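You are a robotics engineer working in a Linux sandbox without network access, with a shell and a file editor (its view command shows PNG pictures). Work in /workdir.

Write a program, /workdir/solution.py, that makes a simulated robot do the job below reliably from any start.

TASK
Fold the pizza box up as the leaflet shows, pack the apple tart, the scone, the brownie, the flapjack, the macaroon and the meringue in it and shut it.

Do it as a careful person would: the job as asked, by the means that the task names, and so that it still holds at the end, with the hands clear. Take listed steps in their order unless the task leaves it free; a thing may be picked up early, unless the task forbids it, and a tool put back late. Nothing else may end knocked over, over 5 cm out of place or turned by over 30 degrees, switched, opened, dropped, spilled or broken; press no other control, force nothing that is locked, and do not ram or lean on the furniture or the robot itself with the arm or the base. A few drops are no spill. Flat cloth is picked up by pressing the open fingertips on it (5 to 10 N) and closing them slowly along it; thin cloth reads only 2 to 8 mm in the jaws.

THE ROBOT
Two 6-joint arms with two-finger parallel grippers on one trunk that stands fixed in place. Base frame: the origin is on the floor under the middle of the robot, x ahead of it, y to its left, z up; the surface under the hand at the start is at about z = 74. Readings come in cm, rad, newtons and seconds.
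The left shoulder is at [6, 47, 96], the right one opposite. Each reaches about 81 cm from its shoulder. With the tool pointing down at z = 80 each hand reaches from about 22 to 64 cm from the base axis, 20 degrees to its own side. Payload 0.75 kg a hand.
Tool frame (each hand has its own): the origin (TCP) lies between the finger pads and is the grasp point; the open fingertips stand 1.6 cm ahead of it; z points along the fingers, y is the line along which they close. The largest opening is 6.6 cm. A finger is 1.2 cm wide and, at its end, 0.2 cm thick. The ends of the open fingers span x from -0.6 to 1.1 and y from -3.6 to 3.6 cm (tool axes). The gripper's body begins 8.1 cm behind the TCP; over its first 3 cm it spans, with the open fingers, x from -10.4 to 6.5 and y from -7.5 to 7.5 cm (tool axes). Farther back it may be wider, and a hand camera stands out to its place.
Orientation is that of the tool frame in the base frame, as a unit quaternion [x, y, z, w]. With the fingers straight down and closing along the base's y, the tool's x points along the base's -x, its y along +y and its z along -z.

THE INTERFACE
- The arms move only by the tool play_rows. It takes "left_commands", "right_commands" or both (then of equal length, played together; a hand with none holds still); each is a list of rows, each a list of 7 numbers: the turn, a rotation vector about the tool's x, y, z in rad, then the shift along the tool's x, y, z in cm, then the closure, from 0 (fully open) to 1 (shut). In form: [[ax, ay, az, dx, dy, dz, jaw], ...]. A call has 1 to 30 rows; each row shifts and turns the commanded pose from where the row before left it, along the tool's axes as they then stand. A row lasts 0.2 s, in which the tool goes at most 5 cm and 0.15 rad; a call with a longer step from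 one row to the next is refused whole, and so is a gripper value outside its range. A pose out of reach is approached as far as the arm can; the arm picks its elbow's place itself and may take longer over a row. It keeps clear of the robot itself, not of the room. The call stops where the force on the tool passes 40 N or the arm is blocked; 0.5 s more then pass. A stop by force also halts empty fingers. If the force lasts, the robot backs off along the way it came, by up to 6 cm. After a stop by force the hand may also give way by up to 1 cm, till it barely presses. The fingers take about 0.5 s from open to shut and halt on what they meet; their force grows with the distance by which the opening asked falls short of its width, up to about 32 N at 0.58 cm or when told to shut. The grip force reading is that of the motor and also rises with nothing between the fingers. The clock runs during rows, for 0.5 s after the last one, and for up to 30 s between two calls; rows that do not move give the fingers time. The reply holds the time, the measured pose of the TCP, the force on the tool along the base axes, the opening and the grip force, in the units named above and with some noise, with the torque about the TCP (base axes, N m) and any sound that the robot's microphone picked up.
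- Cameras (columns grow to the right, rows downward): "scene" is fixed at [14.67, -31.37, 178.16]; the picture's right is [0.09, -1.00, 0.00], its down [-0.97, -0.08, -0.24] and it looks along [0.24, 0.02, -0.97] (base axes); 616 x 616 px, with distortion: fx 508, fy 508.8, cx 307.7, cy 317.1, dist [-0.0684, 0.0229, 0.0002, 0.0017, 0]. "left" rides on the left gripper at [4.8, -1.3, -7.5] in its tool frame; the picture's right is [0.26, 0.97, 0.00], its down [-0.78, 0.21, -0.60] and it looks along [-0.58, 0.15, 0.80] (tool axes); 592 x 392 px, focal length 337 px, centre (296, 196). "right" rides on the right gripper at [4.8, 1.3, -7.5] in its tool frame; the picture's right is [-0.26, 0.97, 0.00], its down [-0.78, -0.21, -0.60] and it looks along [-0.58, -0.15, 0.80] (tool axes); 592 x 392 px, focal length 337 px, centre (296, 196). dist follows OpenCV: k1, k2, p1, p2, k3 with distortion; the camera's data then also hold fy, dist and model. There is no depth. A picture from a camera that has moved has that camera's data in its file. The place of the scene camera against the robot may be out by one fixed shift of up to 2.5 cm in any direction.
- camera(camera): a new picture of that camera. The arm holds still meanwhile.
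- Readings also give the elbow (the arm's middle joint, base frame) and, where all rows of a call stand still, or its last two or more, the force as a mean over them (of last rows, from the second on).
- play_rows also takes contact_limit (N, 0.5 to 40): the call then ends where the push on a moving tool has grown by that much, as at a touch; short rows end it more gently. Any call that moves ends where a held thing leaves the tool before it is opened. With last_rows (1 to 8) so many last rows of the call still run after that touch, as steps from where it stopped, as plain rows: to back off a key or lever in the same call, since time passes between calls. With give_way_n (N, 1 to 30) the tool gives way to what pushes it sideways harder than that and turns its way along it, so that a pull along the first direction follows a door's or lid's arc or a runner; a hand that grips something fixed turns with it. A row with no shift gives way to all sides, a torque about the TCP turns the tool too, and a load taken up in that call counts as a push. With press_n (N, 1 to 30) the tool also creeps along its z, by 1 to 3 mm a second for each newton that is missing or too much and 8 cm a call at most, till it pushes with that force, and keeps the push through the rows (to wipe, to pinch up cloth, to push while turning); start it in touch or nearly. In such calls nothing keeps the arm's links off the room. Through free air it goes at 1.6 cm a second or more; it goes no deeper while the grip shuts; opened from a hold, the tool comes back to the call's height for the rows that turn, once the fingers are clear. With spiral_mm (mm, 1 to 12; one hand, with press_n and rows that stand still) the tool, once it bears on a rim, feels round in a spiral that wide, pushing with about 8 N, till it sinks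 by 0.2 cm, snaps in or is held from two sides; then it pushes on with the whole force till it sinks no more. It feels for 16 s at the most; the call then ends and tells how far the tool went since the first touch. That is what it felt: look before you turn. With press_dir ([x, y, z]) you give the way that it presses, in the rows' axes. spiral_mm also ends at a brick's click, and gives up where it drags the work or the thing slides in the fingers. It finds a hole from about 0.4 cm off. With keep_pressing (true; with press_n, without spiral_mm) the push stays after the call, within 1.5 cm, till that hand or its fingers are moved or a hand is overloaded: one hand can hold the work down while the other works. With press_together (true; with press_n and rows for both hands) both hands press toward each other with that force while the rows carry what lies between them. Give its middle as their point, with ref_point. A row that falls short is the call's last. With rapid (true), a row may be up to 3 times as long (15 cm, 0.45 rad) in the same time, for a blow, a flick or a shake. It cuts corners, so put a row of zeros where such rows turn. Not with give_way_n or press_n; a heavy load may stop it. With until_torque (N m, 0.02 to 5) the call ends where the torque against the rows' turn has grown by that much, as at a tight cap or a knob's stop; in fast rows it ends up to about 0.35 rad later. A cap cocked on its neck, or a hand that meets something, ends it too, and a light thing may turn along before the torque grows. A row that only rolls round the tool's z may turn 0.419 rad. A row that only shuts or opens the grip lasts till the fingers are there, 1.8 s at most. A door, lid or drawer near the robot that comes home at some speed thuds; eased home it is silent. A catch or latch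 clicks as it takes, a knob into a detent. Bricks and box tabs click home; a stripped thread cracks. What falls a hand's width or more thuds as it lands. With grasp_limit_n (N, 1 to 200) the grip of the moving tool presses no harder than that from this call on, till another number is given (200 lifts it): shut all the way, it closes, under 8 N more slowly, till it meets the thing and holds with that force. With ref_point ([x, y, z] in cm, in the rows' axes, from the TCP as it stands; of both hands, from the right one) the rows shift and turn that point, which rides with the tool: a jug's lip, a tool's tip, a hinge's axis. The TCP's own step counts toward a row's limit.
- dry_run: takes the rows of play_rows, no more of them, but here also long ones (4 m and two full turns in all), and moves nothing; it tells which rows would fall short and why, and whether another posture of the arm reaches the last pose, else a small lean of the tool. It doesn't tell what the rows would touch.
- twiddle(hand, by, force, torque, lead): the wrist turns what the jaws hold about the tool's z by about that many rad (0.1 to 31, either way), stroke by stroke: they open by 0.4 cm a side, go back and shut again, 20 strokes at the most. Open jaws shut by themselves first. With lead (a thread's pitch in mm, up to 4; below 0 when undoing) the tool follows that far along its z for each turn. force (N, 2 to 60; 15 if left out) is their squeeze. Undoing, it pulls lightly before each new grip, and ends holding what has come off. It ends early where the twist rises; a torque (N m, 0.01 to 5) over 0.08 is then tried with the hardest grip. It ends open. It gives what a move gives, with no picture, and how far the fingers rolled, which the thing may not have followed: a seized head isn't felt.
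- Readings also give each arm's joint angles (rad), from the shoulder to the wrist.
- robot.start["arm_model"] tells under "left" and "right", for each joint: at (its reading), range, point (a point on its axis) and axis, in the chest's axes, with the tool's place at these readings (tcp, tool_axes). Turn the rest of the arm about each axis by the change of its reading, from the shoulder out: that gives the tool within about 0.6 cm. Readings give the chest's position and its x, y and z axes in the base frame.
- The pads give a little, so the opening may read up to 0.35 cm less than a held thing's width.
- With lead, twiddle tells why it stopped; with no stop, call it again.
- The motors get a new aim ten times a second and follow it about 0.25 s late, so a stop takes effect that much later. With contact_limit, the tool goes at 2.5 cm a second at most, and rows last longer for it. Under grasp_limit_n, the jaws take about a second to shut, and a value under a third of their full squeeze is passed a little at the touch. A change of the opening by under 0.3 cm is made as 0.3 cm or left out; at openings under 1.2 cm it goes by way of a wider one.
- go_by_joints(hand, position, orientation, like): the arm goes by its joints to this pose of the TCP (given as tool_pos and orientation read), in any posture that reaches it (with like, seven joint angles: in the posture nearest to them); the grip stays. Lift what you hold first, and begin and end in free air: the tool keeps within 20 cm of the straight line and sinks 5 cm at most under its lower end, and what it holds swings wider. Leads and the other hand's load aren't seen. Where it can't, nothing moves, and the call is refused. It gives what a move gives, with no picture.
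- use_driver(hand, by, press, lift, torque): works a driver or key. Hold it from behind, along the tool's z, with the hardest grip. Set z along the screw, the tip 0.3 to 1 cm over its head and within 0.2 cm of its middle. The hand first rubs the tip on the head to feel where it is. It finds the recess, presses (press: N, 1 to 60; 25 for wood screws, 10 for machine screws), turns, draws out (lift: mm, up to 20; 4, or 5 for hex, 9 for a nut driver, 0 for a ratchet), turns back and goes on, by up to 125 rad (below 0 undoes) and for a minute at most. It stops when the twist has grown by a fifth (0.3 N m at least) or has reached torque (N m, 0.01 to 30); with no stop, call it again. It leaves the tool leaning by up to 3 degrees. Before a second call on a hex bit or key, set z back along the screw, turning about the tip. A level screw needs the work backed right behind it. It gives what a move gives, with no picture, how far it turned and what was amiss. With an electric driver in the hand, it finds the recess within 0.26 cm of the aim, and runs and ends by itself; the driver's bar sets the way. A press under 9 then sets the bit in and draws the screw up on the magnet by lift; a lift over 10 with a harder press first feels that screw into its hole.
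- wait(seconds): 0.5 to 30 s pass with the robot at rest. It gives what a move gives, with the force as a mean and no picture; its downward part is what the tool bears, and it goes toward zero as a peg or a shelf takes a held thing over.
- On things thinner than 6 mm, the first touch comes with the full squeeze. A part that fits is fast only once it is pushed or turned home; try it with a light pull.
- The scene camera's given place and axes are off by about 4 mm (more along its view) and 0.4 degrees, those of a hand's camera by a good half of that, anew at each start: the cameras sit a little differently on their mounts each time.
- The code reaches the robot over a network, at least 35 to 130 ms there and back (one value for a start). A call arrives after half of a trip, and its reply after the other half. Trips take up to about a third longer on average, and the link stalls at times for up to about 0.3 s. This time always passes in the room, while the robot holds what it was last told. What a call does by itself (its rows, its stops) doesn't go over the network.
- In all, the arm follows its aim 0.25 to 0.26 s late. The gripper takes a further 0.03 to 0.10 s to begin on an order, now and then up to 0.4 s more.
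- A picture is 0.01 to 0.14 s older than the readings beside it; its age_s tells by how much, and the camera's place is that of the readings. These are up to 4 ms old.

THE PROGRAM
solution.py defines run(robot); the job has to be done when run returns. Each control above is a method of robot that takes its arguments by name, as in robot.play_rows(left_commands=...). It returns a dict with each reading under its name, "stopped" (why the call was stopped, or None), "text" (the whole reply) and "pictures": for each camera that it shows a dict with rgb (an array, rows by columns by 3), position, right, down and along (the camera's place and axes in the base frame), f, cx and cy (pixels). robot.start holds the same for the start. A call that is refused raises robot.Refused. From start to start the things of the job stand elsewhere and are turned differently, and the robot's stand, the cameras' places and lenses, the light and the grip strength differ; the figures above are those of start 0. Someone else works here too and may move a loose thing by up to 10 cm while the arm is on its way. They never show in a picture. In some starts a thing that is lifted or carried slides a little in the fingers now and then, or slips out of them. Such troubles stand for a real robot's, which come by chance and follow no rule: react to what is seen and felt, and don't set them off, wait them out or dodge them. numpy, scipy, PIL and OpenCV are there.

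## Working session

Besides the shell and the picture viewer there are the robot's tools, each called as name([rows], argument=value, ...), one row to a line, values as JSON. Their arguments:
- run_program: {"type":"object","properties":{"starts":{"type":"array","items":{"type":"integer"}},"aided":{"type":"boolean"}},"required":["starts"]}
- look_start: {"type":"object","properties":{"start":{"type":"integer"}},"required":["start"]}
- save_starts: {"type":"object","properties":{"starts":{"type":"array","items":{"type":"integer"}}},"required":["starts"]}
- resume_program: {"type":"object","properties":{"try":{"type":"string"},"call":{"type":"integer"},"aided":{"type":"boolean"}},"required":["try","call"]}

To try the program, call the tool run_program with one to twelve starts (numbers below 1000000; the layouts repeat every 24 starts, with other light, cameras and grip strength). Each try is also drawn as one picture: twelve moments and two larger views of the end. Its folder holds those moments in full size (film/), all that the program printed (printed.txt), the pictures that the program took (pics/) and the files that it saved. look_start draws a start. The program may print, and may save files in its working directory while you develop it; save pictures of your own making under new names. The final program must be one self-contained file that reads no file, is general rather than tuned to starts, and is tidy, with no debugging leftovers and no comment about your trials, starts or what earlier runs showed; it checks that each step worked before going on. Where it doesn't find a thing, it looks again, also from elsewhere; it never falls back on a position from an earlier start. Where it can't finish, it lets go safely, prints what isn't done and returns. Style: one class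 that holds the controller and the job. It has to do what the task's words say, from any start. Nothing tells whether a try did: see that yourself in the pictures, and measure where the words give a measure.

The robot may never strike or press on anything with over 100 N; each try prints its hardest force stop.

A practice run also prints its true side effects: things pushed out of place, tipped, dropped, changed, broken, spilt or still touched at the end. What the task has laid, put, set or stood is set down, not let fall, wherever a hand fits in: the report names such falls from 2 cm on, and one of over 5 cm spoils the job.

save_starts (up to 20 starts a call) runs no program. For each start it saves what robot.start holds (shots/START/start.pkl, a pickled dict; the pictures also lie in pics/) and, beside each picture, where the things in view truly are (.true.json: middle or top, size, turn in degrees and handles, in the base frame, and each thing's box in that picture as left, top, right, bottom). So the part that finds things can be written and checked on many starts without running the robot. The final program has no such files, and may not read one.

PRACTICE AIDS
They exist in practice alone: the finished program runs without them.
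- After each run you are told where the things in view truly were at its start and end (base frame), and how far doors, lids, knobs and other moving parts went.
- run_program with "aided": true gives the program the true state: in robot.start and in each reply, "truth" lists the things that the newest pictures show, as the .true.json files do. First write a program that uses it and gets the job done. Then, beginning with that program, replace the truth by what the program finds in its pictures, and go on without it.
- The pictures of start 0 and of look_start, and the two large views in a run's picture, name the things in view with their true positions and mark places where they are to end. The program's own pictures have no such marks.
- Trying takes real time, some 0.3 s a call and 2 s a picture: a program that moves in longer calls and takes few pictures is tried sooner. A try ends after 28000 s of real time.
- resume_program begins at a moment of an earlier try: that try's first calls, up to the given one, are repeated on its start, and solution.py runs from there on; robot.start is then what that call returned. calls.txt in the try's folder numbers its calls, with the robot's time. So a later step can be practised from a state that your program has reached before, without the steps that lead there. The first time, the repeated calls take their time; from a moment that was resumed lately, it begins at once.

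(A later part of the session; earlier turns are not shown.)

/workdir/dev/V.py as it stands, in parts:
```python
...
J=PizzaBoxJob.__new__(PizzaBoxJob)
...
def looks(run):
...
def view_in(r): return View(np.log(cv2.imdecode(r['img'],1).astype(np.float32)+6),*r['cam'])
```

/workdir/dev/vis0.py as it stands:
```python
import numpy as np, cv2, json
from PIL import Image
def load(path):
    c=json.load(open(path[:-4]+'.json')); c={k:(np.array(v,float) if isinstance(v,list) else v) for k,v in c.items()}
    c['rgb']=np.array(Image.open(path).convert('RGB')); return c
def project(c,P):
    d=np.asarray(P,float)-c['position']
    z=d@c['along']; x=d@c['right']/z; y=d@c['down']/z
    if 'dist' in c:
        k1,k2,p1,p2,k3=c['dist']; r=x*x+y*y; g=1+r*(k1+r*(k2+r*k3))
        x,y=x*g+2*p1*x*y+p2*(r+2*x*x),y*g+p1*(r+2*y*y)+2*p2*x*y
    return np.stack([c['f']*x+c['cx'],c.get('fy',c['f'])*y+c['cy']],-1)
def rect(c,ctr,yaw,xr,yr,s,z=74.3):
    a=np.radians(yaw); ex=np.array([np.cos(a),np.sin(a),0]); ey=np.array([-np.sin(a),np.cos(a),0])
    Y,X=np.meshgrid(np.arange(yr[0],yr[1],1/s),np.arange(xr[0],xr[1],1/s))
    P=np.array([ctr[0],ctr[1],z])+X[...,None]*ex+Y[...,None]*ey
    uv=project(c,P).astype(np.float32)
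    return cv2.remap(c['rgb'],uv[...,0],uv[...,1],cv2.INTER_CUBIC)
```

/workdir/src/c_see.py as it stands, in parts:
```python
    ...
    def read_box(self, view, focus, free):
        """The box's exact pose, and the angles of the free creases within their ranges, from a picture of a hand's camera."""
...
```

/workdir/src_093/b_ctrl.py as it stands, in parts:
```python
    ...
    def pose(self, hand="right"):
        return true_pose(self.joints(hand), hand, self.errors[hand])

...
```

```bash
cd /workdir; cat src/dev.py tmp/e.py dev/V.py dev/show.py dev/sum.py; python3 dev/sum.py 094
```

```text
# ======================================================= development harness
import pickle, base64, time, re
np.set_printoptions(precision=2, suppress=True, linewidth=220)
LOG=open('log.txt','w')
def log(*a):
    print(*a,file=LOG); LOG.flush()
class Spy:
    def __init__(s, robot, n):
        s.r=robot; s.start=robot.start; s.Refused=robot.Refused; s.n=n; s.truth={}; s.fresh=[]; s.note(robot.start)
    def note(s, r):
        if r.get('truth'):
            s.fresh=[t['name'] for t in r['truth']]
            for t in r['truth']: s.truth[t['name']]=t
        return r
    def __getattr__(s, k):
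        def f(**kw):
            r=getattr(s.r,k)(**kw); s.n+=1
            if r.get('stopped'): log(f'  [{s.n}] STOP', r['stopped'].replace('stopped in ','').replace(' (right hand)','')[:70])
            for l in r['text'].split('\n'):
                if 'out of reach' in l or 'sound' in l or 'hear' in l or 'click' in l or 'thud' in l: log(f'  [{s.n}] !!', l[:200])
            return s.note(r)
        return f
SHORT={'right side':'Rs','left side':'Ls','front wall':'Fw','wall top':'Wt','inner wall':'Iw','right front ear':'Rfe','left front ear':'Lfe','right back ear':'Rbe','left back ear':'Lbe','back wall':'Bw','lid':'Lid','right wing':'Rw','left wing':'Lw','flap':'Fl'}
def own(k): return k[10:].replace('lid ','')
class Dev(PizzaBoxJob):
    gauge=None; cheat=False; nlook=0; origin=np.zeros(3)
    def raw_box(s):
        T=s.robot.truth; b=T['pizza box']; c=vec(*b['centre'][:2],TABLE); yaw=b['yaw']
        P={'right side':(9.65,0),'left side':(-9.65,0),'front wall':(0,-10.17),'back wall':(0,10.16)}
        pr=[(vec(*P[k],0),vec(*T['pizza box '+k]['pivot'][:2],TABLE)) for k in P if 'pizza box '+k in s.robot.fresh]+[(vec(0,0,0),c)]
        if len(pr)>2:
            a=np.array([p[0] for p in pr]); w=np.array([p[1] for p in pr]); a0,w0=a.mean(0),w.mean(0); a=a-a0; w=w-w0
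            yaw=math.degrees(math.atan2((a[:,0]*w[:,1]-a[:,1]*w[:,0]).sum(),(a[:,:2]*w[:,:2]).sum())); c=w0-turn(UP,yaw)@a0
        return c,yaw
    def to_mine(s,p):
        if s.gauge is None: return p
        return s.gauge[0]+turn(UP,s.gauge[2])@(p-s.gauge[1])
    def true_box(s):
        c,yaw=s.raw_box(); return s.to_mine(c),yaw+(s.gauge[2] if s.gauge else 0)
    def set_gauge(s):
        if s.robot.truth:
            c,yaw=s.raw_box(); s.gauge=(s.centre.copy(),c,wrap(s.yaw-yaw)); log('gauge',s.centre-c,round(s.gauge[2],2))
    def true_angles(s):
        T=s.robot.truth; a={own(k):t['now'] for k,t in T.items() if 'now' in t and own(k) in SHORT}
        if 'pizza box lid' in s.robot.fresh and 'pizza box back wall' not in s.robot.fresh:
            c,yaw=s.raw_box(); p=turn(UP,-yaw)@(vec(*T['pizza box lid']['pivot'])-c); a['back wall']=math.degrees(math.atan2(p[2]-0.15,p[1]-10.16))
        return a
    def fresh(s): return {own(k) for k in s.robot.fresh}|({'back wall'} if 'pizza box lid' in s.robot.fresh else set())
    def keep(s,view,**kw):
        s.nlook+=1
        img=cv2.imencode('.jpg',np.clip(np.nan_to_num(np.exp(view.colours)-6+.5),0,255).astype(np.uint8),[cv2.IMWRITE_JPEG_QUALITY,97,cv2.IMWRITE_JPEG_SAMPLING_FACTOR,cv2.IMWRITE_JPEG_SAMPLING_FACTOR_444])[1]
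        rec=dict(img=img,cam=tuple(view[1:]),before=(s.centre.copy(),s.yaw,dict(s.angles)),n=s.robot.n,**kw)
        if s.robot.truth: rec.update(box=s.true_box(),angles=s.true_angles(),fresh=s.fresh(),things={k:{**t,'centre':s.to_mine(vec(*t['centre']))} for k,t in s.robot.truth.items() if not k.startswith('pizza') and 'centre' in t})
        with open('looks.pkl','ab') as f: pickle.dump(rec,f)
    def accept(s,view,fit,focus,free,missed):
        s.keep(view,focus=focus,free=dict(free),fit=(fit.pose,fit.angles,fit.quality))
        ok=super().accept(view,fit,focus,free,missed); txt=''
        if s.robot.truth:
            c,yaw=s.true_box(); A=s.true_angles(); loc=turn(UP,-s.yaw)@(focus-s.centre); err=(fit.pose[1]+fit.pose[0]@loc-c-turn(UP,yaw)@loc)[:2]; dy=wrap(heading(fit.pose[0][:,0])-yaw)
            txt=f"err {err} {dy:.1f} "+' '.join(f"{SHORT[k]}={fit.angles[k]:.0f}/{A.get(k,0):.0f}{'' if k in s.fresh() else '?'}" for k in free)
            s._bad=np.linalg.norm(err)>0.5 or abs(dy)>1.5 or not ok
        else: txt=f"box {fit.pose[1][0]:.1f},{fit.pose[1][1]:.1f},{heading(fit.pose[0][:,0])%360:.1f} "+' '.join(f"{SHORT[k]}={fit.angles[k]:.0f}" for k in free)
        if s.robot.truth and ok and (s._bad or any(k in s.fresh() and abs(fit.angles[k]-A[k]-(A['wall top']-fit.angles['wall top'] if k=='inner wall' else 0))>7 for k in free)): txt+=' WRONG'
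        log(f"{s.robot.n} LOOK{s.nlook} q {fit.quality:.2f} {txt} {'' if ok else 'MISSED'}")
        s._looked=True; s._free=list(free)
        return ok or (s.cheat and bool(s.robot.truth))
    def located(s,view,fit,unknown,attempt):
        s.keep(view,kind='scene',unknown=list(unknown),fit=(fit.pose,fit.angles,fit.quality),attempt=attempt,elbows={h:s.reading[h+'_elbow'] for h in HANDS})
        ok=super().located(view,fit,unknown,attempt); txt=f"box {fit.pose[1][0]:.1f},{fit.pose[1][1]:.1f},{heading(fit.pose[0][:,0])%360:.1f}"
        if s.robot.truth: c,yaw=s.true_box(); txt=f"err {(fit.pose[1]-c)[:2]} {wrap(heading(fit.pose[0][:,0])-yaw):.1f}"
        log(f"{s.robot.n} SCENE{s.nlook} a{attempt} q {fit.quality:.2f} n {len(fit.points)} {txt} Fw={fit.angles['front wall']:.0f} Lid={fit.angles['lid']+fit.angles['back wall']:.0f} {'' if ok else 'REJECTED'}")
        return ok
    def adopt(s,fit):
        super().adopt(fit)
        if s.cheat and s.robot.truth and getattr(s,'_looked',False):
            A=s.true_angles()
            for k in s._free:
                if k not in s.fresh(): continue
                v=A[k]+(A['wall top']-s.angles['wall top'] if k=='inner wall' else 0)
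                if abs(s.angles[k]-v)>7: log('   CHEAT',k,round(s.angles[k]),'->',round(v)); s.angles[k]=v
            if s._bad: log('   CHEAT pose'); s.centre,s.yaw=s.true_box()
        s._looked=False
    def tell(s,tag='',hand='right'):
        p,R=s.pose(hand); o=s.opening(hand); txt=''
        c,yaw=s.true_box() if s.robot.truth else (s.centre,s.yaw); B=turn(UP,yaw)
        tips=[B.T@(p+R@vec(0,k*o/2,TIP)-c)-s.origin for k in (-1,1)]
        txt=f"{np.round(tips[0],1)}{np.round(tips[1],1)}"
        if s.robot.truth:
            b=s.robot.truth['pizza box']
            txt+=f" box {c[0]:.1f},{c[1]:.1f},{yaw%360:.1f}"+(f" z{b['centre'][2]} t{b['tilt']}" if b['tilt'] or b['centre'][2]>74.2 else '')+' '+' '.join(f"{SHORT[k]}={v:.0f}" for k,v in s.true_angles().items() if abs(v)>1.5 and k in s.fresh())
        r=s.reading
        log(re.sub(' +',' ',f"{s.robot.n} {tag}: op {o:.2f}/{r[hand+'_gripper_force']:.0f} F{np.round(s.force(hand)).astype(int)} M{np.round(r[hand+'_moment'],1)} {txt}").replace('[ ','['))
    def true_spot(s,n): return s.to_mine(vec(*s.robot.truth[n]['centre'][:2],TABLE))
    def view(s,camera):
        v=super().view(camera); s._cam=camera; return v
    def spot_pastry(s,view,name,near,radius):
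        p=super().spot_pastry(view,name,near,radius)
        if getattr(s,'_kept',None) is not view: s._kept=view; s.keep(view,kind='pastry',camera=s._cam,name=name,near=near,radius=radius)
        if radius==2.4 and s.robot.truth: log(f'   close {name} {s._cam} score {p.score:.2f} err {(p.spot-s.true_spot(name))[:2]} yaw {wrap(p.yaw-s.robot.truth[name]["yaw"],90):.0f}')
        return p
    def survey(s):
        super().survey(); T=s.robot.truth
        log(s.robot.n,'survey',' '.join(f"{n[:4]} {p.score:.2f}"+(f" {np.linalg.norm(p.spot-s.true_spot(n)):.1f}" if T else f"{p.spot[:2]}") for n,p in s.loose.items()),'| packed',' '.join(f"{n[:4]}{np.round(p[:2],1)}" for n,p in s.packed.items()))
    def carry(s,grasp,spot,jaw):
        r=super().carry(grasp,spot,jaw); n=s._name
        if s.robot.truth: t=s.robot.truth[n]; log(f"   carried {r} off {(s.true_spot(n)-spot)[:2]} z {t['foot_top_z'][0]} tilt {t['tilt']}")
        return r
    def pick(s,name,grasp):
        s._name=name; log('-- pick',name,s.loose[name].spot[:2],grasp.hand,f'cost {grasp.cost:.0f} jaw {grasp.jaw:.0f} tilt {grasp.tilt} t={s.reading["time"]:.0f}'); return super().pick(name,grasp)
    def calibrate(s,hand,*a):
        super().calibrate(hand,*a); log('errors',hand,np.round(s.errors[hand]/ARM_DOUBT,1))
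    def take_bearings(s):
        super().take_bearings(); s.set_gauge()
    def mark(s,name):
        s.pause(0.5)
        st={k:v for k,v in s.__dict__.items() if k not in ('robot','reading') and not k.startswith('_')}
        st['mount']={h:tuple(m[1:]) for h,m in s.mount.items()}; st['loose']={n:tuple(p[1:]) for n,p in s.loose.items()}
        pickle.dump((s.robot.n,st,s.robot.truth),open(f'mark_{name}.pkl','wb')); log(f'== mark {name} at call {s.robot.n}, t={s.reading["time"]}')
def traced(name):
    f=getattr(PizzaBoxJob,name)
    def g(s,*a,**k):
        log('--',name,*[round(x,1) if isinstance(x,float) else x for x in a if not isinstance(x,np.ndarray)],f"t={s.reading['time']:.0f}"); return f(s,*a,**k)
    setattr(Dev,name,g)
for _n in ('prise','fold_over','slide_box','swing_ear','crease_wall_top','roll_in','seat_front','hold_box','lift_lid','lower_lid','tuck_flap','press_lid'): traced(_n)
def marked(name):
    f=getattr(PizzaBoxJob,name)
    def g(s,*a,**k):
        r=f(s,*a,**k); s.mark(name+''.join('_'+x for x in a[:1])); return r
    setattr(Dev,name,g)
for _n in ('fold_sides','fold_ears','crease_front','lock_front'): marked(_n)
def make(robot):
    if not STATE: return Dev(Spy(robot,0))
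    n,st,truth=pickle.loads(base64.b64decode(STATE)); spy=Spy(robot,n); spy.truth={**truth,**spy.truth}
    d=Dev.__new__(Dev); d.robot=spy; d.reading=robot.start; d.__dict__.update(st); d.mount={h:View(None,*m) for h,m in st['mount'].items()}; d.loose={n:Pastry(KINDS[n],*p) for n,p in st.get('loose',{}).items()}; d.packed=st.get('packed',{}); d.scene_pose=st.get('scene_pose',{}); return d
def steps(d,*names):
    import traceback
    try:
        for n in names: getattr(d,n)(); d.mark(n)
        log('ALL DONE')
    except Unfinished as e: log('UNFINISHED',e); print(e)
    except Exception: log('CRASH',traceback.format_exc()); print(traceback.format_exc()[-600:])
    for h in HANDS: d.put_down(h); d.park(h)
    d.keep(d.view('scene'),kind='scene'); log('time',d.reading['time'])
def run(robot):
    steps(make(robot),'take_bearings','fold_box','pack','shut_box')
import sys,glob,json; sys.path.insert(0,'/workdir/dev')
exec(''.join(open(f).read() for f in sorted(glob.glob('/workdir/src/[a-z]_*.py'))))
from vis0 import load
from PIL import Image
np.set_printoptions(precision=2,suppress=True,linewidth=200)
J=PizzaBoxJob.__new__(PizzaBoxJob)
FLAT=dict.fromkeys(PANELS,0.0)
def box_truth(things):
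    T={t['name']:t for t in things}; b=T['pizza box']; c=vec(*b['centre'][:2],TABLE); yaw=b['yaw']
    P={'right side':(9.65,0),'left side':(-9.65,0),'front wall':(0,-10.17),'back wall':(0,10.16)}
    if all(abs(t.get('now',0))<1 for t in things): P.update({'wall top':(0,-15.17),'inner wall':(0,-15.84),'right back ear':(12.22,9.82),'right front ear':(12.22,-9.82),'left back ear':(-12.22,9.82),'left front ear':(-12.22,-9.82)})
    pr=[(vec(*P[k],0),vec(*T['pizza box '+k]['pivot'][:2],TABLE)) for k in P if 'pizza box '+k in T]+[(vec(0,0,0),c)]
    if len(pr)>2:
        a=np.array([p[0] for p in pr]); w=np.array([p[1] for p in pr]); a0,w0=a.mean(0),w.mean(0); a=a-a0; w=w-w0
        yaw=math.degrees(math.atan2((a[:,0]*w[:,1]-a[:,1]*w[:,0]).sum(),(a[:,:2]*w[:,:2]).sum())); c=w0-turn(UP,yaw)@a0
    return c,yaw
def tips_of(view,hand):
    m=mirror(hand); C=np.column_stack([unit(vec(-0.26*m,0.97,0)),unit(vec(-0.78,-0.21*m,-0.6)),unit(vec(-0.58,-0.15*m,0.8))])
    R=view.axes@np.linalg.inv(C); return view.place+R@(vec(0,0,TIP)-vec(4.8,1.3*m,-7.5))
def overlay(view,text='',s=1):
    im=np.clip(np.exp(view.colours)-6,0,255).astype(np.uint8); im=cv2.resize(im,None,fx=s,fy=s,interpolation=cv2.INTER_CUBIC)
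    for p,n,t,c,m in zip(*J._debug[:5]):
        cv2.circle(im,tuple(np.round((p+.5)*s*16-8).astype(int).tolist()),20,(90,90,255) if not c else ((0,220,0) if t else (0,255,255)) if m else (255,0,0),-1,cv2.LINE_AA,4)
    for k,l in enumerate(text.split('\n')): cv2.putText(im,l,(4,im.shape[0]-6-14*k),0,0.42,(255,255,0),1)
    return im
def sheet(ims,cols,out='/workdir/tmp/m.png',s=1):
    h=max(i.shape[0] for i in ims); w=max(i.shape[1] for i in ims); M=np.zeros((h*-(-len(ims)//cols),w*cols,3),np.uint8)
    for k,i in enumerate(ims): M[k//cols*h:k//cols*h+i.shape[0],k%cols*w:k%cols*w+i.shape[1]]=i
    Image.fromarray(cv2.resize(M,None,fx=s,fy=s,interpolation=cv2.INTER_AREA)).save(out)
import pickle,time
def looks(run):
    out=[]
    for f in sorted(glob.glob(f'/workdir/runs/{run}*/looks.pkl')):
        with open(f,'rb') as h:
            k=0
            while True:
                try: r=pickle.load(h)
                except EOFError: break
                k+=1; r['id']=f.split('/')[-2]+f'#{k}'; out.append(r)
    return out
def view_in(r): return View(np.log(cv2.imdecode(r['img'],1).astype(np.float32)+6),*r['cam'])
exec(open('/workdir/dev/V.py').read())
def wire(im,view,pose,angles,col):
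    v=view.seen_from(*pose); which,_,pix,_,tab=J.outline(v,angles)
    for p in pix: cv2.circle(im,tuple(np.round(p*16).astype(int).tolist()),18,col,-1,cv2.LINE_AA,4)
def true_state(r):
    A={**r['before'][2],**{k:v for k,v in r['angles'].items() if k in r['fresh']}}
    return (turn(UP,r['box'][1]),r['box'][0]),A
if __name__=='__main__':
    R={r['id']:r for r in looks(sys.argv[1])}; ims=[]
    for a in sys.argv[2:]:
        s,n=a.split('#'); r=[v for k,v in R.items() if k.endswith(f'start{s}#{n}')][0]; v=view_in(r)
        im=np.clip(np.exp(v.colours)-6,0,255).astype(np.uint8)
        if 'box' in r: wire(im,v,*true_state(r),(0,255,0))
        if 'fit' in r: wire(im,v,r['fit'][0],r['fit'][1],(255,0,0))
        cv2.putText(im,a+(f" q{r['fit'][2]:.2f}" if 'fit' in r else ''),(4,im.shape[0]-6),0,0.5,(255,255,0),1); ims.append(im)
    sheet(ims,3)
import sys,glob,re
for f in sorted(glob.glob(f'/workdir/runs/{sys.argv[1]}*/log.txt')):
    L=open(f).read().split('\n'); steps=[]
    for l in L:
        if l.startswith('-- '):
            w=l.split(); steps.append({'prise':'p','fold_over':'f','slide_box':'S','swing_ear':'e','crease_wall_top':'w','roll_in':'R','seat_front':'T','pick':'k','hold_box':'H','lift_lid':'L','lower_lid':'W','tuck_flap':'U','press_lid':'P'}.get(w[1],'?'))
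        elif l.startswith('== mark'): steps.append('|')
        elif 'MISSED' in l: steps.append('m')
        elif 'WRONG' in l: steps.append('*')
        elif 'REJECTED' in l: steps.append('x')
        elif 'click' in l: steps.append("'"*l.count('click'))
        elif 'thud' in l: steps.append('!')
    end=[l for l in L if l.startswith(('ALL DONE','UNFINISHED','CRASH','time'))]
    print(f.split('/')[-2],''.join(steps),' '.join(end)[:90])
094_start72 |pppfffSppff|ee|pppwfpp|fR''T|See|ppffppfpppf|kkkkkk|SHLWUP*WUP*WUP*WUP*WUP*WUP*WUP* UNFINISHED the lid does not stay shut time 2144.9
094_start73 |pppfffSppfff|ee|pppwfp*p|fRfRSfRfRfRSfRfRSfRfRSfRfR UNFINISHED the front wall is not locked time 1589.4
094_start74 |ppfffSppffff|ee|ppwfpp|fR''T|See|pppffppffppf|kkkkkkkkk|SHLWUP*WUPxx*WUPxx*WUP*WUP*WUPx*WUPxx* UNFINISHED the lid does not stay shut time 2371.3
094_start75 |ppffmmSppfpff|ee|ppwfpp|fR''T|exeSe|ppffppffppf|kkkkkkkkk|SHLWUP*WUP*W UNFINISHED a place is out of the arm's reach time 2020.9
094_start76 |ppfffSppff|ee|pppwfpp|fR''T|SexeS*e|ppffppffppf|kkkkkkkkkkk|S UNFINISHED a place is out of the arm's reach
094_start77 |ppffSppff|ee|pppwfpfpp|fmx*RT''|See|ppfppfppf*|kkkkkkkk|SHLWUPm*WUPxm*WUPm*Pm*WUPm*Pm*P* UNFINISHED the lid does not stay shut time 2064.3
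094_start78 |ppfffSpppff|ee|ppwfpp|fR''T|eeSe|ppfppffppf|kkkkkkkkkk|SHLWUP| ALL DONE time 1865.5
094_start79 xxx UNFINISHED the box was not found time 12.4
094_start80 |ppfffSppfff|ee|pppwffpmpm|fR''T|SeeSe|ppffppfppf|kkkkkkkk|SHLWUP*WUP*WUP*WUP*WUP*WUP*WUP* UNFINISHED the lid does not stay shut time 2274.9
094_start81 |ppfffSppfff|eeeS|pppwffp*p|fRSfRfRSfR''T|eee|ppffppfppf|kkkkkkkkkkkkkkkk|SHLWUP*WUP*WUP*WUP*WUP*WUP*WUP* UNFINISHED the lid does not stay shut time 2655.2
094_start82 |ppfpfffSppfff|ee|pppwfppp|f*RSfR''T|ee|ppfffppffppf|kkkkkkkkk|SHLWUP*WUP*WUP*WUP*WUP*WUP*WUP* UNFINISHED the lid does not stay shut time 2471.9
094_start83 |pmpmffmfmSpppff|ee|pppwfp*p|fR''T|SeeSe|ppffppffppf*|kkkkkkkkkkk|SHLWUP*WUP| ALL DONE time 2085.2
```

```bash
cd /workdir; for s in 72 78 83; do echo == $s; grep -n -A14 -m1 'press_lid' runs/094_start$s/log.txt | cut -c1-200; done; echo; for s in 68 71; do echo == $s; grep -A8 'press_lid' runs/093_start$s/log.txt | cut -c1-200 | head -30; done
```

```text
== 72
695:-- press_lid t=1742
696-1136 pressed: op 0.00/17 F[0 -1 14] M[0.1 0.1 0.1] [-8.9 -1.1 5. ][-8.9 -1.1 5. ] box 41.0,-9.4,189.0 Bw=88 Rs=90 Fw=89 Lid=94 Wt=86 Fl=86 Rw=94 Lw=92 Iw=93
697-1137 off: op 0.00/17 F[0 1 -3] M[0. -0.1 -0.1] [-9.1 7.3 23.5][-9.1 7.3 23.5] box 41.0,-9.4,189.0 Bw=88 Ls=90 Lbe=90 Rs=90 Lid=94 Rw=94 Lw=92 Rbe=89
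698-1139 SCENE119 a1 q 0.62 n 191 err [-0.25  0.09] 0.2 Fw=90 Lid=152 
699-1142 LOOK120 q 0.41 err [-0.24  0.4 ] 0.5 Lid=44/94 WRONG 
700--- lower_lid t=1762
701-1144 behind: op 0.00/17 F[5 3 0] M[-0. 0. 0.1] [-9.5 3.6 20.5][-9.5 3.6 20.5] box 41.0,-9.4,189.1 Bw=88 Ls=90 Lbe=90 Lid=94 Wt=86 Rw=94 Lw=92 Rbe=89
702-1145 push 152: op 0.00/16 F[-4 -4 -2] M[0.1 -0. -0. ] [-9.4 -4.9 13.3][-9.4 -4.9 13.3] box 41.0,-9.4,189.0 Bw=87 Ls=90 Rs=90 Fw=89 Lid=94 Wt=86 Rw=94 Lw=92 Iw=93
703-1146 slid: op 0.00/17 F[4 3 -1] M[-0. 0.1 0.1] [-9.5 0.7 9.6][-9.5 0.7 9.6] box 41.0,-9.4,189.0 Bw=88 Ls=90 Lbe=90 Rs=90 Lid=94 Wt=86 Rw=94 Lw=92
704--- tuck_flap t=1775
705-1151 block: op 3.90/0 F[5 -6 -2] M[0.1 0. -0. ] [-9.3 -6.5 11.8][-9.3 -10.2 10.7] box 41.0,-9.4,189.0 Bw=88 Rs=90 Fw=89 Lid=94 Wt=86 Rw=94 Lw=92 Iw=93
706-1155 backstop: op 0.00/16 F[2 0 -2] M[0. -0. -0.] [-9.6 10.4 3.9][-9.6 10.4 3.9] box 40.9,-9.0,188.8 Bw=88 Lbe=90 Fw=89 Lid=94 Wt=86 Lw=92 Iw=93 Rbe=89
707-1156 tuck 158: op 3.90/0 F[-3 5 0] M[-0.1 0. 0. ] [-9.4 -5. 12.1][-9.4 -8.7 10.9] box 40.9,-9.0,188.8 Bw=88 Lbe=90 Fw=89 Lid=94 Wt=86 Rw=94 Iw=93 Rbe=89
708-1157 tuck 159: op 3.90/0 F[-2 3 1] M[0. 0. 0.] [-9.5 -4.2 11.9][-9.5 -7.9 10.6] box 40.9,-9.0,188.8 Bw=88 Lbe=90 Fw=89 Lid=94 Wt=86 Rw=94 Iw=93 Rbe=89
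709-1158 tuck 160: op 3.90/0 F[0 0 2] M[0.1 0. -0. ] [-9.4 -3.9 11.2][-9.4 -7.6 9.9] box 40.9,-9.0,188.8 Bw=88 Lbe=90 Fw=89 Lid=94 Wt=86 Rw=94 Iw=93 Rbe=89
== 78
710:-- press_lid t=1838
711-1156 pressed: op 0.00/17 F[-1 -1 14] M[0.1 0. -0. ] [-8.9 -1.4 5.1][-8.9 -1.4 5.1] box 40.7,-9.7,188.5 Rs=90 Fw=89 Wt=90 Iw=89 Bw=88 Fl=86 Lid=94 Lw=94 Rw=93
712-1157 off: op 0.00/18 F[1 1 -2] M[0. -0. -0.] [-9.1 7.1 23.8][-9.1 7.1 23.8] box 40.7,-9.8,188.4 Rs=90 Rbe=90 Bw=88 Ls=90 Lid=94 Lw=94 Rw=93 Lbe=90
713-1159 SCENE122 a1 q 0.43 n 139 err [-0.08 -0.21] 0.8 Fw=90 Lid=182 
714-1162 LOOK123 q 0.43 err [-0.2  -0.01] 0.7 Lid=93/94 
715-== mark shut_box at call 1163, t=1857.6
716-ALL DONE
717-time 1865.5
== 83
758:-- press_lid t=1992
759-1232 pressed: op 0.00/18 F[-1 0 13] M[0.2 0. -0.1] [-9.1 -1.2 5. ][-9.1 -1.2 5. ] box 40.5,-9.2,189.4 Rs=90 Fw=89 Wt=90 Iw=89 Fl=85 Rw=95 Lid=94 Bw=88 Lw=94
760-1233 off: op 0.00/18 F[1 0 -3] M[0.1 -0. -0.1] [-9.2 7.5 23.8][-9.2 7.5 23.8] box 40.5,-9.2,189.6 Rs=90 Rbe=90 Ls=91 Rw=95 Lid=94 Bw=88 Lbe=90 Lw=94
761-1235 SCENE142 a1 q 0.70 n 250 err [-0.3   0.53] 0.7 Fw=90 Lid=152 
762-1238 LOOK143 q 0.44 err [-0.45  0.48] 0.5 Lid=83/94 WRONG 
763--- lower_lid t=2013
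764-1240 behind: op 0.00/18 F[4 4 1] M[-0.1 0. 0. ] [-9.2 -1.1 17.3][-9.2 -1.1 17.3] box 40.5,-9.2,189.4 Rs=90 Fw=89 Wt=90 Iw=89 Fl=85 Rw=95 Lid=94 Bw=88 Lw=94
765-1241 push 152: op 0.00/18 F[-3 -4 0] M[0.1 -0. 0. ] [-9. -4.6 12.9][-9. -4.6 12.9] box 40.5,-9.2,189.4 Rs=90 Fw=89 Wt=90 Iw=89 Fl=85 Rw=95 Lid=94 Bw=88 Lw=94
766-1242 slid: op 0.00/18 F[4 1 -2] M[-0. 0. 0.1] [-9. 1.1 9.3][-9. 1.1 9.3] box 40.5,-9.2,189.6 Rs=90 Wt=90 Rbe=90 Ls=91 Rw=95 Lid=94 Bw=88 Lw=94
767--- tuck_flap t=2024
768-1247 block: op 3.90/0 F[4 -6 -2] M[0.1 0. -0. ] [-9. -6.9 11.2][-9. -10.6 10.1] box 40.5,-9.2,189.5 Rs=90 Fw=89 Wt=90 Iw=89 Fl=85 Rw=95 Lid=94 Bw=88
769-1251 backstop: op 0.00/18 F[2 0 0] M[0. -0. -0.] [-9.3 10.5 3.9][-9.3 10.5 3.9] box 40.4,-8.5,189.4 Fw=89 Wt=90 Iw=89 Rbe=90 Fl=86 Lid=94 Bw=88 Lbe=90
770-1252 tuck 158: op 3.90/0 F[-3 5 0] M[-0.1 -0. 0. ] [-9.1 -5. 11.4][-9.1 -8.7 10.3] box 40.4,-8.5,189.4 Fw=89 Wt=90 Iw=89 Rbe=90 Fl=86 Lid=94 Bw=88 Lbe=90
771-1253 tuck 159: op 3.90/0 F[-2 3 1] M[0.1 0. 0. ] [-9.3 -4.3 11.1][-9.2 -8. 9.9] box 40.4,-8.5,189.4 Fw=89 Wt=90 Iw=89 Rbe=90 Fl=86 Lid=94 Bw=88 Lbe=90
772-1254 tuck 160: op 3.90/0 F[0 -1 2] M[0.1 0. -0. ] [-9.2 -4. 10.6][-9.1 -7.7 9.3] box 40.4,-8.5,189.4 Fw=89 Wt=90 Iw=89 Rbe=90 Fl=86 Lid=94 Bw=88 Lbe=90

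== 68
-- press_lid t=1735
1090 pressed: op 0.00/26 F[1 2 12] M[-0. 0.1 0.1] [-10.1 6.3 5.6][-10.1 6.3 5.6] box 37.9,4.0,187.7 Rs=91 Ls=91 Bw=87 Lid=88 Rw=93 Lw=92 Rbe=90 Lbe=90
1091 off: op 0.00/26 F[0 0 -3] M[0.1 -0. -0. ] [-10.2 6.6 11.5][-10.2 6.6 11.5] box 37.9,4.0,187.4 Ls=91 Bw=71 Fl=60 Lid=57 Rw=93 Lw=92 Rbe=89 Lbe=89
1094 SCENE117 a1 q 0.43 n 177 err [ 0.01 -1.65] -0.4 Fw=90 Lid=150 
1095 SCENE118 a0 q 0.35 n 65 err [ 1.04 -6.65] 2.7 Fw=90 Lid=150 REJECTED
1096 SCENE119 a1 q 0.43 n 76 err [ 2.04 -7.54] -8.5 Fw=90 Lid=150 
1100 LOOK120 q 0.09 err [ 2.92 -7.64] -8.1 Lid=87/54
   CHEAT lid 87 -> 54
   CHEAT pose
== 71
-- press_lid t=1892
1219 pressed: op 0.00/26 F[0 0 17] M[-0. 0.2 0.1] [-9.6 -6.7 5.8][-9.6 -6.7 5.8] box 40.7,-8.9,189.8 Rs=90 Fw=90 Wt=84 Iw=95 Bw=89 Fl=3 Lid=90 Lw=94 Rw=95
1220 off: op 0.00/26 F[1 1 -2] M[0.1 -0. -0. ] [-9.7 -6.3 11.5][-9.7 -6.3 11.5] box 40.7,-8.9,189.8 Rs=90 Fw=90 Wt=84 Iw=95 Bw=86 Fl=25 Lid=75 Lw=94 Rw=95
1223 SCENE133 a1 q 0.33 n 242 err [ 0.04 -0.01] -0.4 Fw=90 Lid=120 REJECTED
1224 SCENE134 a2 q 0.37 n 252 err [ 0.04 -0.02] -0.4 Fw=90 Lid=120 REJECTED
1225 SCENE135 a3 q 0.35 n 250 err [ 0.05 -0.01] -0.4 Fw=90 Lid=120 
1226 SCENE136 a0 q 0.46 n 205 err [0.06 0.05] -0.5 Fw=90 Lid=120 REJECTED
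1227 SCENE137 a1 q 0.51 n 212 err [0.06 0.05] -0.5 Fw=90 Lid=120 
1230 LOOK138 q 0.53 err [ 0.24 -0.33] -0.5 Lid=46/54
--
-- press_lid t=1961
1257 pressed: op 0.00/26 F[0 0 2] M[-0.1 0.1 0. ] [-10.6 13.8 4.5][-10.6 13.8 4.5] box 37.6,10.7,185.1 Rs=90 Ls=89 Bw=43 Rbe=86 Lid=68 Lw=93 Rw=95 Lbe=85
1258 off: op 0.00/26 F[0 0 -2] M[0.1 -0. -0. ] [-10.5 13.2 11.7][-10.5 13.2 11.7] box 37.6,10.7,185.1 Ls=89 Bw=46 Rbe=86 Fl=50 Lid=59 Lw=93 Rw=95 Lbe=86
1261 SCENE139 a1 q 0.36 n 104 err [ 0.8  -7.04] -1.0 Fw=90 Lid=180 REJECTED
1262 SCENE140 a2 q 0.52 n 232 err [ 0.23 -0.97] 179.5 Fw=90 Lid=150 
1263 SCENE141 a0 q 0.56 n 152 err [ 0.23 -0.97] 179.4 Fw=90 Lid=150 
1267 LOOK142 q 0.33 err [ 0.76 -6.68] 179.5 Lid=61/50
   CHEAT lid 61 -> 50
   CHEAT pose
```

```bash
cd /workdir; python3 dev/show.py 094 72#119 72#120 78#122 78#123 83#142 83#143
```

```text
(no output)
```

View /workdir/tmp/m.png

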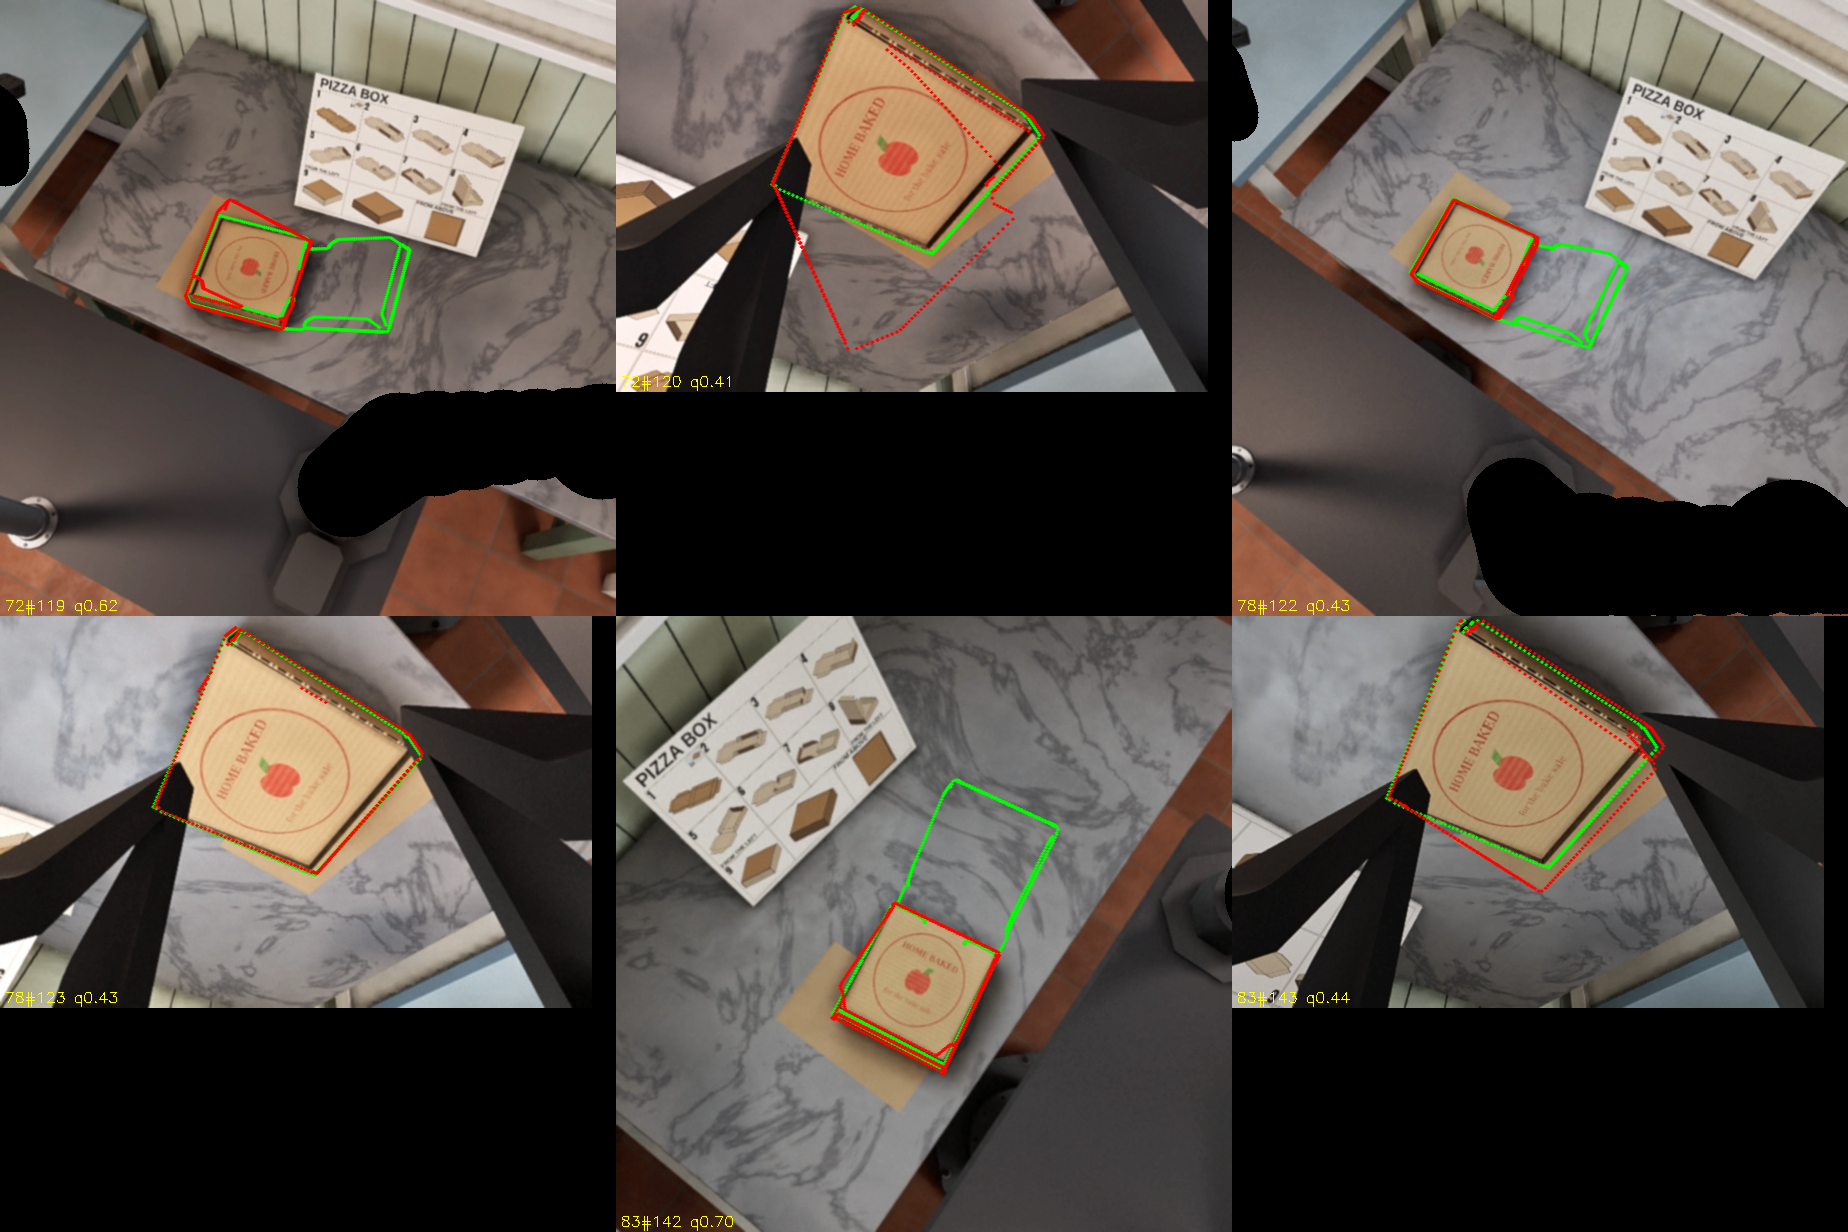

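```bash
cd /workdir; cat tmp/v3.py | head -40; cat > tmp/l1.py <<'EOF'
exec(open('/workdir/dev/V.py').read())
from multiprocessing import Pool
R=[r for run in ('08[5-9]','09[0-4]') for r in looks(run) if 'free' in r and 'lid' in r['free'] and 'box' in r]
print(len(R))
def f(r):
    v=view_in(r); J.centre,J.yaw,A=r['before']; J.angles={**A,'back wall':88.,'lid':94.,'flap':85.}
    fit=J.read_box(v,r['focus'],{'lid':(40,94),'back wall':(52,88)})
    e0=np.linalg.norm((J.centre-r['box'][0])[:2]); e=np.linalg.norm((fit.pose[1]-r['box'][0])[:2])
    return f"{r['id']} before-err {e0:.1f} err {e:.1f} q {fit.quality:.2f} Bw {fit.angles['back wall']:.0f}/{r['angles'].get('back wall',-1):.0f} Lid {fit.angles['lid']:.0f}/{r['angles'].get('lid',-1):.0f}"
with Pool(2) as p:
    for l in p.map(f,R): print(l)
EOF
time python3 tmp/l1.py
```

```text
exec(open('/workdir/dev/V.py').read())
from multiprocessing import Pool
def one(r):
    v=view_in(r); J.centre=r['before'][0]; J.yaw=r['before'][1]; J.angles=dict(r['before'][2])
    free={k:((-54,102) if 'ear' in k else x) for k,x in r['free'].items()}
    f=J.read_box(v,r['focus'],free); k=[k for k in free if 'ear' in k][0]
    return r['id'][9:],k,round(f.angles[k]),round(r['fit'][1][k]),round(r['angles'][k]),round(f.quality,2)
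cv2.setNumThreads(1)
R=[r for r in looks('093') if 'fit' in r and any('ear' in k for k in r.get('free',()))]
with Pool(2) as p: res=p.map(one,R)
print(len(res)); [print(x) for x in res if abs(x[2]-x[4])>5 or abs(x[3]-x[4])>5]
72
091_start50#79 before-err 7.5 err 7.7 q 0.08 Bw 89/51 Lid 78/48
091_start51#71 before-err 6.4 err 6.5 q 0.11 Bw 88/53 Lid 76/54
091_start58#76 before-err 0.8 err 0.8 q 0.65 Bw 97/88 Lid 88/94
093_start60#123 before-err 0.3 err 0.1 q 0.87 Bw 88/88 Lid 92/94
093_start61#126 before-err 0.3 err 0.3 q 0.41 Bw 87/88 Lid 92/94
093_start63#160 before-err 0.3 err 0.0 q 0.65 Bw 88/88 Lid 92/94
093_start64#148 before-err 0.1 err 0.2 q 0.51 Bw 88/88 Lid 91/94
093_start65#144 before-err 0.1 err 0.2 q 0.43 Bw 88/88 Lid 93/94
093_start66#120 before-err 0.4 err 0.2 q 0.79 Bw 88/88 Lid 92/94
093_start67#131 before-err 0.8 err 0.7 q 0.47 Bw 82/88 Lid 97/94
093_start67#134 before-err 0.7 err 0.5 q 0.55 Bw 84/88 Lid 95/94
093_start67#137 before-err 0.8 err 0.3 q 0.56 Bw 88/88 Lid 92/94
093_start67#140 before-err 0.7 err 0.3 q 0.63 Bw 88/88 Lid 92/94
093_start67#143 before-err 0.7 err 0.3 q 0.60 Bw 88/88 Lid 92/94
093_start67#146 before-err 0.7 err 0.3 q 0.62 Bw 88/88 Lid 92/94
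093_start68#120 before-err 7.8 err 8.1 q 0.13 Bw 88/53 Lid 73/54
093_start70#128 before-err 0.3 err 0.1 q 0.64 Bw 88/88 Lid 91/94
093_start71#138 before-err 0.1 err 0.2 q 0.53 Bw 55/53 Lid 52/54
093_start71#142 before-err 1.0 err 0.7 q 0.34 Bw 88/38 Lid 46/50
094_start72#120 before-err 0.3 err 0.8 q 0.52 Bw 87/88 Lid 86/94
094_start72#122 before-err 0.4 err 0.8 q 0.70 Bw 84/88 Lid 87/94
094_start72#124 before-err 0.4 err 0.7 q 0.64 Bw 84/88 Lid 87/94
094_start72#126 before-err 0.4 err 0.8 q 0.70 Bw 84/88 Lid 87/94
094_start72#128 before-err 0.3 err 0.1 q 0.45 Bw 88/88 Lid 93/94
094_start72#130 before-err 0.3 err 0.1 q 0.49 Bw 88/88 Lid 93/94
094_start72#132 before-err 0.2 err 0.2 q 0.56 Bw 88/88 Lid 93/94
094_start74#126 before-err 0.3 err 0.2 q 0.45 Bw 88/88 Lid 92/94
094_start74#130 before-err 1.1 err 1.0 q 0.46 Bw 76/88 Lid 73/94
094_start74#134 before-err 1.1 err 0.2 q 0.48 Bw 88/88 Lid 91/94
094_start74#136 before-err 1.1 err 0.2 q 0.57 Bw 87/88 Lid 91/94
094_start74#138 before-err 1.0 err 0.2 q 0.70 Bw 88/88 Lid 91/94
094_start74#141 before-err 0.3 err 0.2 q 0.71 Bw 88/88 Lid 88/94
094_start74#145 before-err 1.0 err 0.2 q 0.76 Bw 88/88 Lid 88/94
094_start75#129 before-err 0.4 err 0.2 q 0.40 Bw 89/88 Lid 92/94
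094_start75#131 before-err 0.3 err 0.1 q 0.42 Bw 89/88 Lid 92/94
094_start77#122 before-err 0.6 err 0.2 q 0.48 Bw 88/88 Lid 92/94
094_start77#123 before-err 0.6 err 0.2 q 0.42 Bw 89/88 Lid 91/94
094_start77#126 before-err 0.5 err 0.2 q 0.44 Bw 88/88 Lid 91/94
094_start77#127 before-err 0.5 err 0.2 q 0.53 Bw 89/88 Lid 91/94
094_start77#129 before-err 0.5 err 0.2 q 0.45 Bw 88/88 Lid 91/94
094_start77#130 before-err 0.5 err 0.2 q 0.41 Bw 88/88 Lid 87/94
094_start77#132 before-err 0.5 err 0.2 q 0.48 Bw 88/88 Lid 92/94
094_start77#133 before-err 0.5 err 0.2 q 0.44 Bw 89/88 Lid 87/94
094_start77#135 before-err 0.5 err 0.3 q 0.51 Bw 87/88 Lid 92/94
094_start77#136 before-err 0.5 err 0.2 q 0.42 Bw 89/88 Lid 88/94
094_start77#138 before-err 0.5 err 0.3 q 0.43 Bw 87/88 Lid 92/94
094_start77#139 before-err 0.5 err 0.1 q 0.47 Bw 89/88 Lid 90/94
094_start77#141 before-err 0.5 err 0.3 q 0.54 Bw 86/88 Lid 94/94
094_start78#123 before-err 0.2 err 0.2 q 0.44 Bw 89/88 Lid 92/94
094_start80#137 before-err 0.7 err 0.3 q 0.82 Bw 88/88 Lid 94/94
094_start80#139 before-err 0.7 err 0.2 q 0.80 Bw 87/88 Lid 94/94
094_start80#141 before-err 0.7 err 0.2 q 0.82 Bw 88/88 Lid 93/94
094_start80#143 before-err 0.7 err 0.2 q 0.78 Bw 88/88 Lid 93/94
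094_start80#145 before-err 0.7 err 0.3 q 0.80 Bw 87/88 Lid 94/94
094_start80#147 before-err 0.7 err 0.1 q 0.79 Bw 88/88 Lid 93/94
094_start80#149 before-err 0.7 err 0.2 q 0.78 Bw 88/88 Lid 94/94
094_start81#170 before-err 0.3 err 0.1 q 0.50 Bw 88/88 Lid 90/94
094_start81#172 before-err 0.3 err 0.1 q 0.51 Bw 88/88 Lid 89/94
094_start81#174 before-err 0.3 err 0.2 q 0.58 Bw 88/88 Lid 88/94
094_start81#176 before-err 0.4 err 0.2 q 0.65 Bw 88/88 Lid 88/94
094_start81#178 before-err 0.3 err 0.2 q 0.70 Bw 88/88 Lid 90/94
094_start81#180 before-err 0.3 err 0.2 q 0.79 Bw 88/88 Lid 89/94
094_start81#182 before-err 0.3 err 0.2 q 0.80 Bw 88/88 Lid 94/94
094_start82#137 before-err 0.2 err 0.2 q 0.49 Bw 88/88 Lid 93/94
094_start82#139 before-err 0.3 err 0.3 q 0.53 Bw 87/88 Lid 93/94
094_start82#141 before-err 0.2 err 0.3 q 0.60 Bw 87/88 Lid 93/94
094_start82#143 before-err 0.2 err 0.2 q 0.66 Bw 88/88 Lid 93/94
094_start82#145 before-err 0.2 err 0.3 q 0.73 Bw 87/88 Lid 93/94
094_start82#147 before-err 0.2 err 0.2 q 0.70 Bw 88/88 Lid 94/94
094_start82#149 before-err 0.2 err 0.3 q 0.70 Bw 88/88 Lid 93/94
094_start83#143 before-err 0.6 err 0.6 q 0.38 Bw 89/88 Lid 90/94
094_start83#145 before-err 0.2 err 0.7 q 0.72 Bw 94/88 Lid 85/94
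real	0m31.270s
user	0m57.610s
sys	0m0.848s
```

```bash
cd /workdir; cat runs/094_start79/log.txt; python3 dev/show.py 094 79#1 79#2 79#3; tail -25 runs/094_start76/log.txt | cut -c1-200
```

```text
3 SCENE1 a2 q 0.32 n 42 err [-1.63 -0.23] 6.8 Fw=0 Lid=0 REJECTED
4 SCENE2 a3 q 0.34 n 44 err [-1.56 -0.28] 6.7 Fw=0 Lid=0 REJECTED
5 SCENE3 a4 q 0.33 n 43 err [-1.51 -0.15] 6.9 Fw=0 Lid=0 REJECTED
UNFINISHED the box was not found
time 12.4
   close macaroon right score 0.74 err [-0.16 -0.02] yaw -9
1081 close look macaroon 0.74 [0. 0.06 0. ]: op 6.59/0 F[-2 -3 1] M[-0.1 -0. 0. ] [8.7 -69.8 7.8][14.8 -72.2 7.9] box 41.7,-41.2,172.1 Fw=89 Wt=90 Rs=91 Ls=92
1085 astride: op 6.30/0 F[0 0 1] M[-0. 0.1 0. ] [8. -71.6 0.4][13.8 -74. 0.4] box 41.7,-41.2,172.1 Fw=89 Wt=90 Rs=91 Ls=92
1086 gripped: op 4.00/4 F[0 0 4] M[-0.1 0.2 0. ] [9.4 -72.1 0.1][13.1 -73.6 0.1] box 41.7,-41.2,172.1 Fw=89 Wt=90 Rs=91 Ls=92
1088 over: op 4.02/4 F[-3 -1 0] M[-0. -0.1 0. ] [-5.8 -36.1 6.8][-5.8 -40.1 6.9] box 41.7,-41.2,172.1 Fw=89 Wt=90 Rs=91 Ls=92 Rbe=88 Lbe=84 Lw=94
1090 down: op 4.02/4 F[-3 -1 1] M[-0. 0.1 0. ] [-5.7 -36.2 0.5][-5.7 -40.3 0.5] box 41.7,-41.2,172.1 Fw=89 Wt=90 Rs=91 Ls=92 Rbe=88 Lbe=84 Lw=94
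   carried True off [0.16 0.03] z 74.3 tilt 0
1098 SCENE124 a1 q 0.90 n 376 err [-0.07  0.12] 0.4 Fw=90 Lid=0 
1098 survey  | packed brow[-0.1 -3.4] meri[ 5.5 -3.6] appl[-5.5  4.4] flap[-0.1  4.5] maca[-5.8 -3.5] scon[5.6 4.5]
== mark pack at call 1099, t=1814.6
1100 SCENE126 a1 q 0.88 n 373 err [-0.06  0.12] 0.4 Fw=90 Lid=0 
-- slide_box right side 40 -9 190 t=1815
1102 astride: op 3.31/0 F[0 0 2] M[-0. 0.1 0. ] [-1.6 0.8 2.8][1.7 0.8 2.9] box 41.7,-41.2,172.1 Fw=89 Wt=90 Rs=91 Ls=92 Rw=94 Rbe=88 Lbe=84
1103 gripped: op 0.18/33 F[-1 -1 5] M[0. -0. 0.] [-0.1 0.8 2.8][0. 0.8 2.8] box 41.6,-41.1,172.1 Fw=89 Wt=90 Rs=91 Ls=92 Rw=94 Rbe=88 Lbe=84
1105 carried: op 0.18/33 F[3 4 -2] M[-0.1 0.1 -0.1] [-0. 0.9 2.9][0.2 0.9 2.9] box 40.4,-9.4,188.5 Fw=89 Wt=90 Rs=91 Ls=92 Rw=94 Rbe=88 Lbe=84
1109 SCENE127 a1 q 0.79 n 312 err [-0.21  0.03] -0.0 Fw=90 Lid=0 
1110 SCENE128 a0 q 0.79 n 308 err [-0.21  0.03] -0.0 Fw=90 Lid=0 
1113 LOOK129 q 0.82 err [-0.01 -0.01] 0.4  
1117 calibrate 2 quality 0.93 n 282: op 6.59/0 F[-2 3 -1] M[0. 0. -0.] [4. -16.2 26.9][-0.2 -21.2 25.9] box 40.4,-9.4,188.5 Fw=89 Wt=90 Iw=89 Rs=91 Ls=92 Rbe=88 Lbe=84
1120 calibrate 7 quality 0.68 n 135: op 6.59/0 F[-2 5 0] M[-0. 0. -0.] [-1.8 -10.2 12.6][-8. -8.6 14.3] box 40.4,-9.4,188.5 Fw=89 Wt=90 Iw=89 Rs=91 Ls=92 Rbe=88 Lbe=84
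1123 calibrate 9 quality 0.83 n 178: op 6.59/0 F[6 -8 0] M[0.1 0. -0. ] [-9.2 -10.3 14.3][-15.5 -12.3 14.3] box 40.4,-9.4,188.5 Fw=89 Wt=90 Iw=89 Rs=91 Ls=92 Rbe=88 Lbe=84
1126 calibrate 10 quality 0.71 n 125: op 6.59/0 F[4 -8 0] M[0. 0.1 0.1] [-10.5 -7.7 19.8][-8.9 -1.3 20.7] box 40.4,-9.4,188.5 Fw=89 Wt=90 Iw=89 Rs=91 Ls=92 Rbe=88 Lbe=84
1129 calibrate 11 quality 0.77 n 184: op 6.59/0 F[-1 3 1] M[-0.1 -0. -0. ] [5.7 -5.3 13.2][0.1 -8.5 14.2] box 40.4,-9.4,188.5 Fw=89 Wt=90 Iw=89 Rs=91 Ls=92 Rbe=88 Lbe=84
errors left [-0.5 -0.7  0.4  0.8  0.   0.3  0.6  0.5  0.1  1.9 -0.5 -0.8 -0.4 -2.3  0.7 -0.6  0.1]
UNFINISHED a place is out of the arm's reach
```

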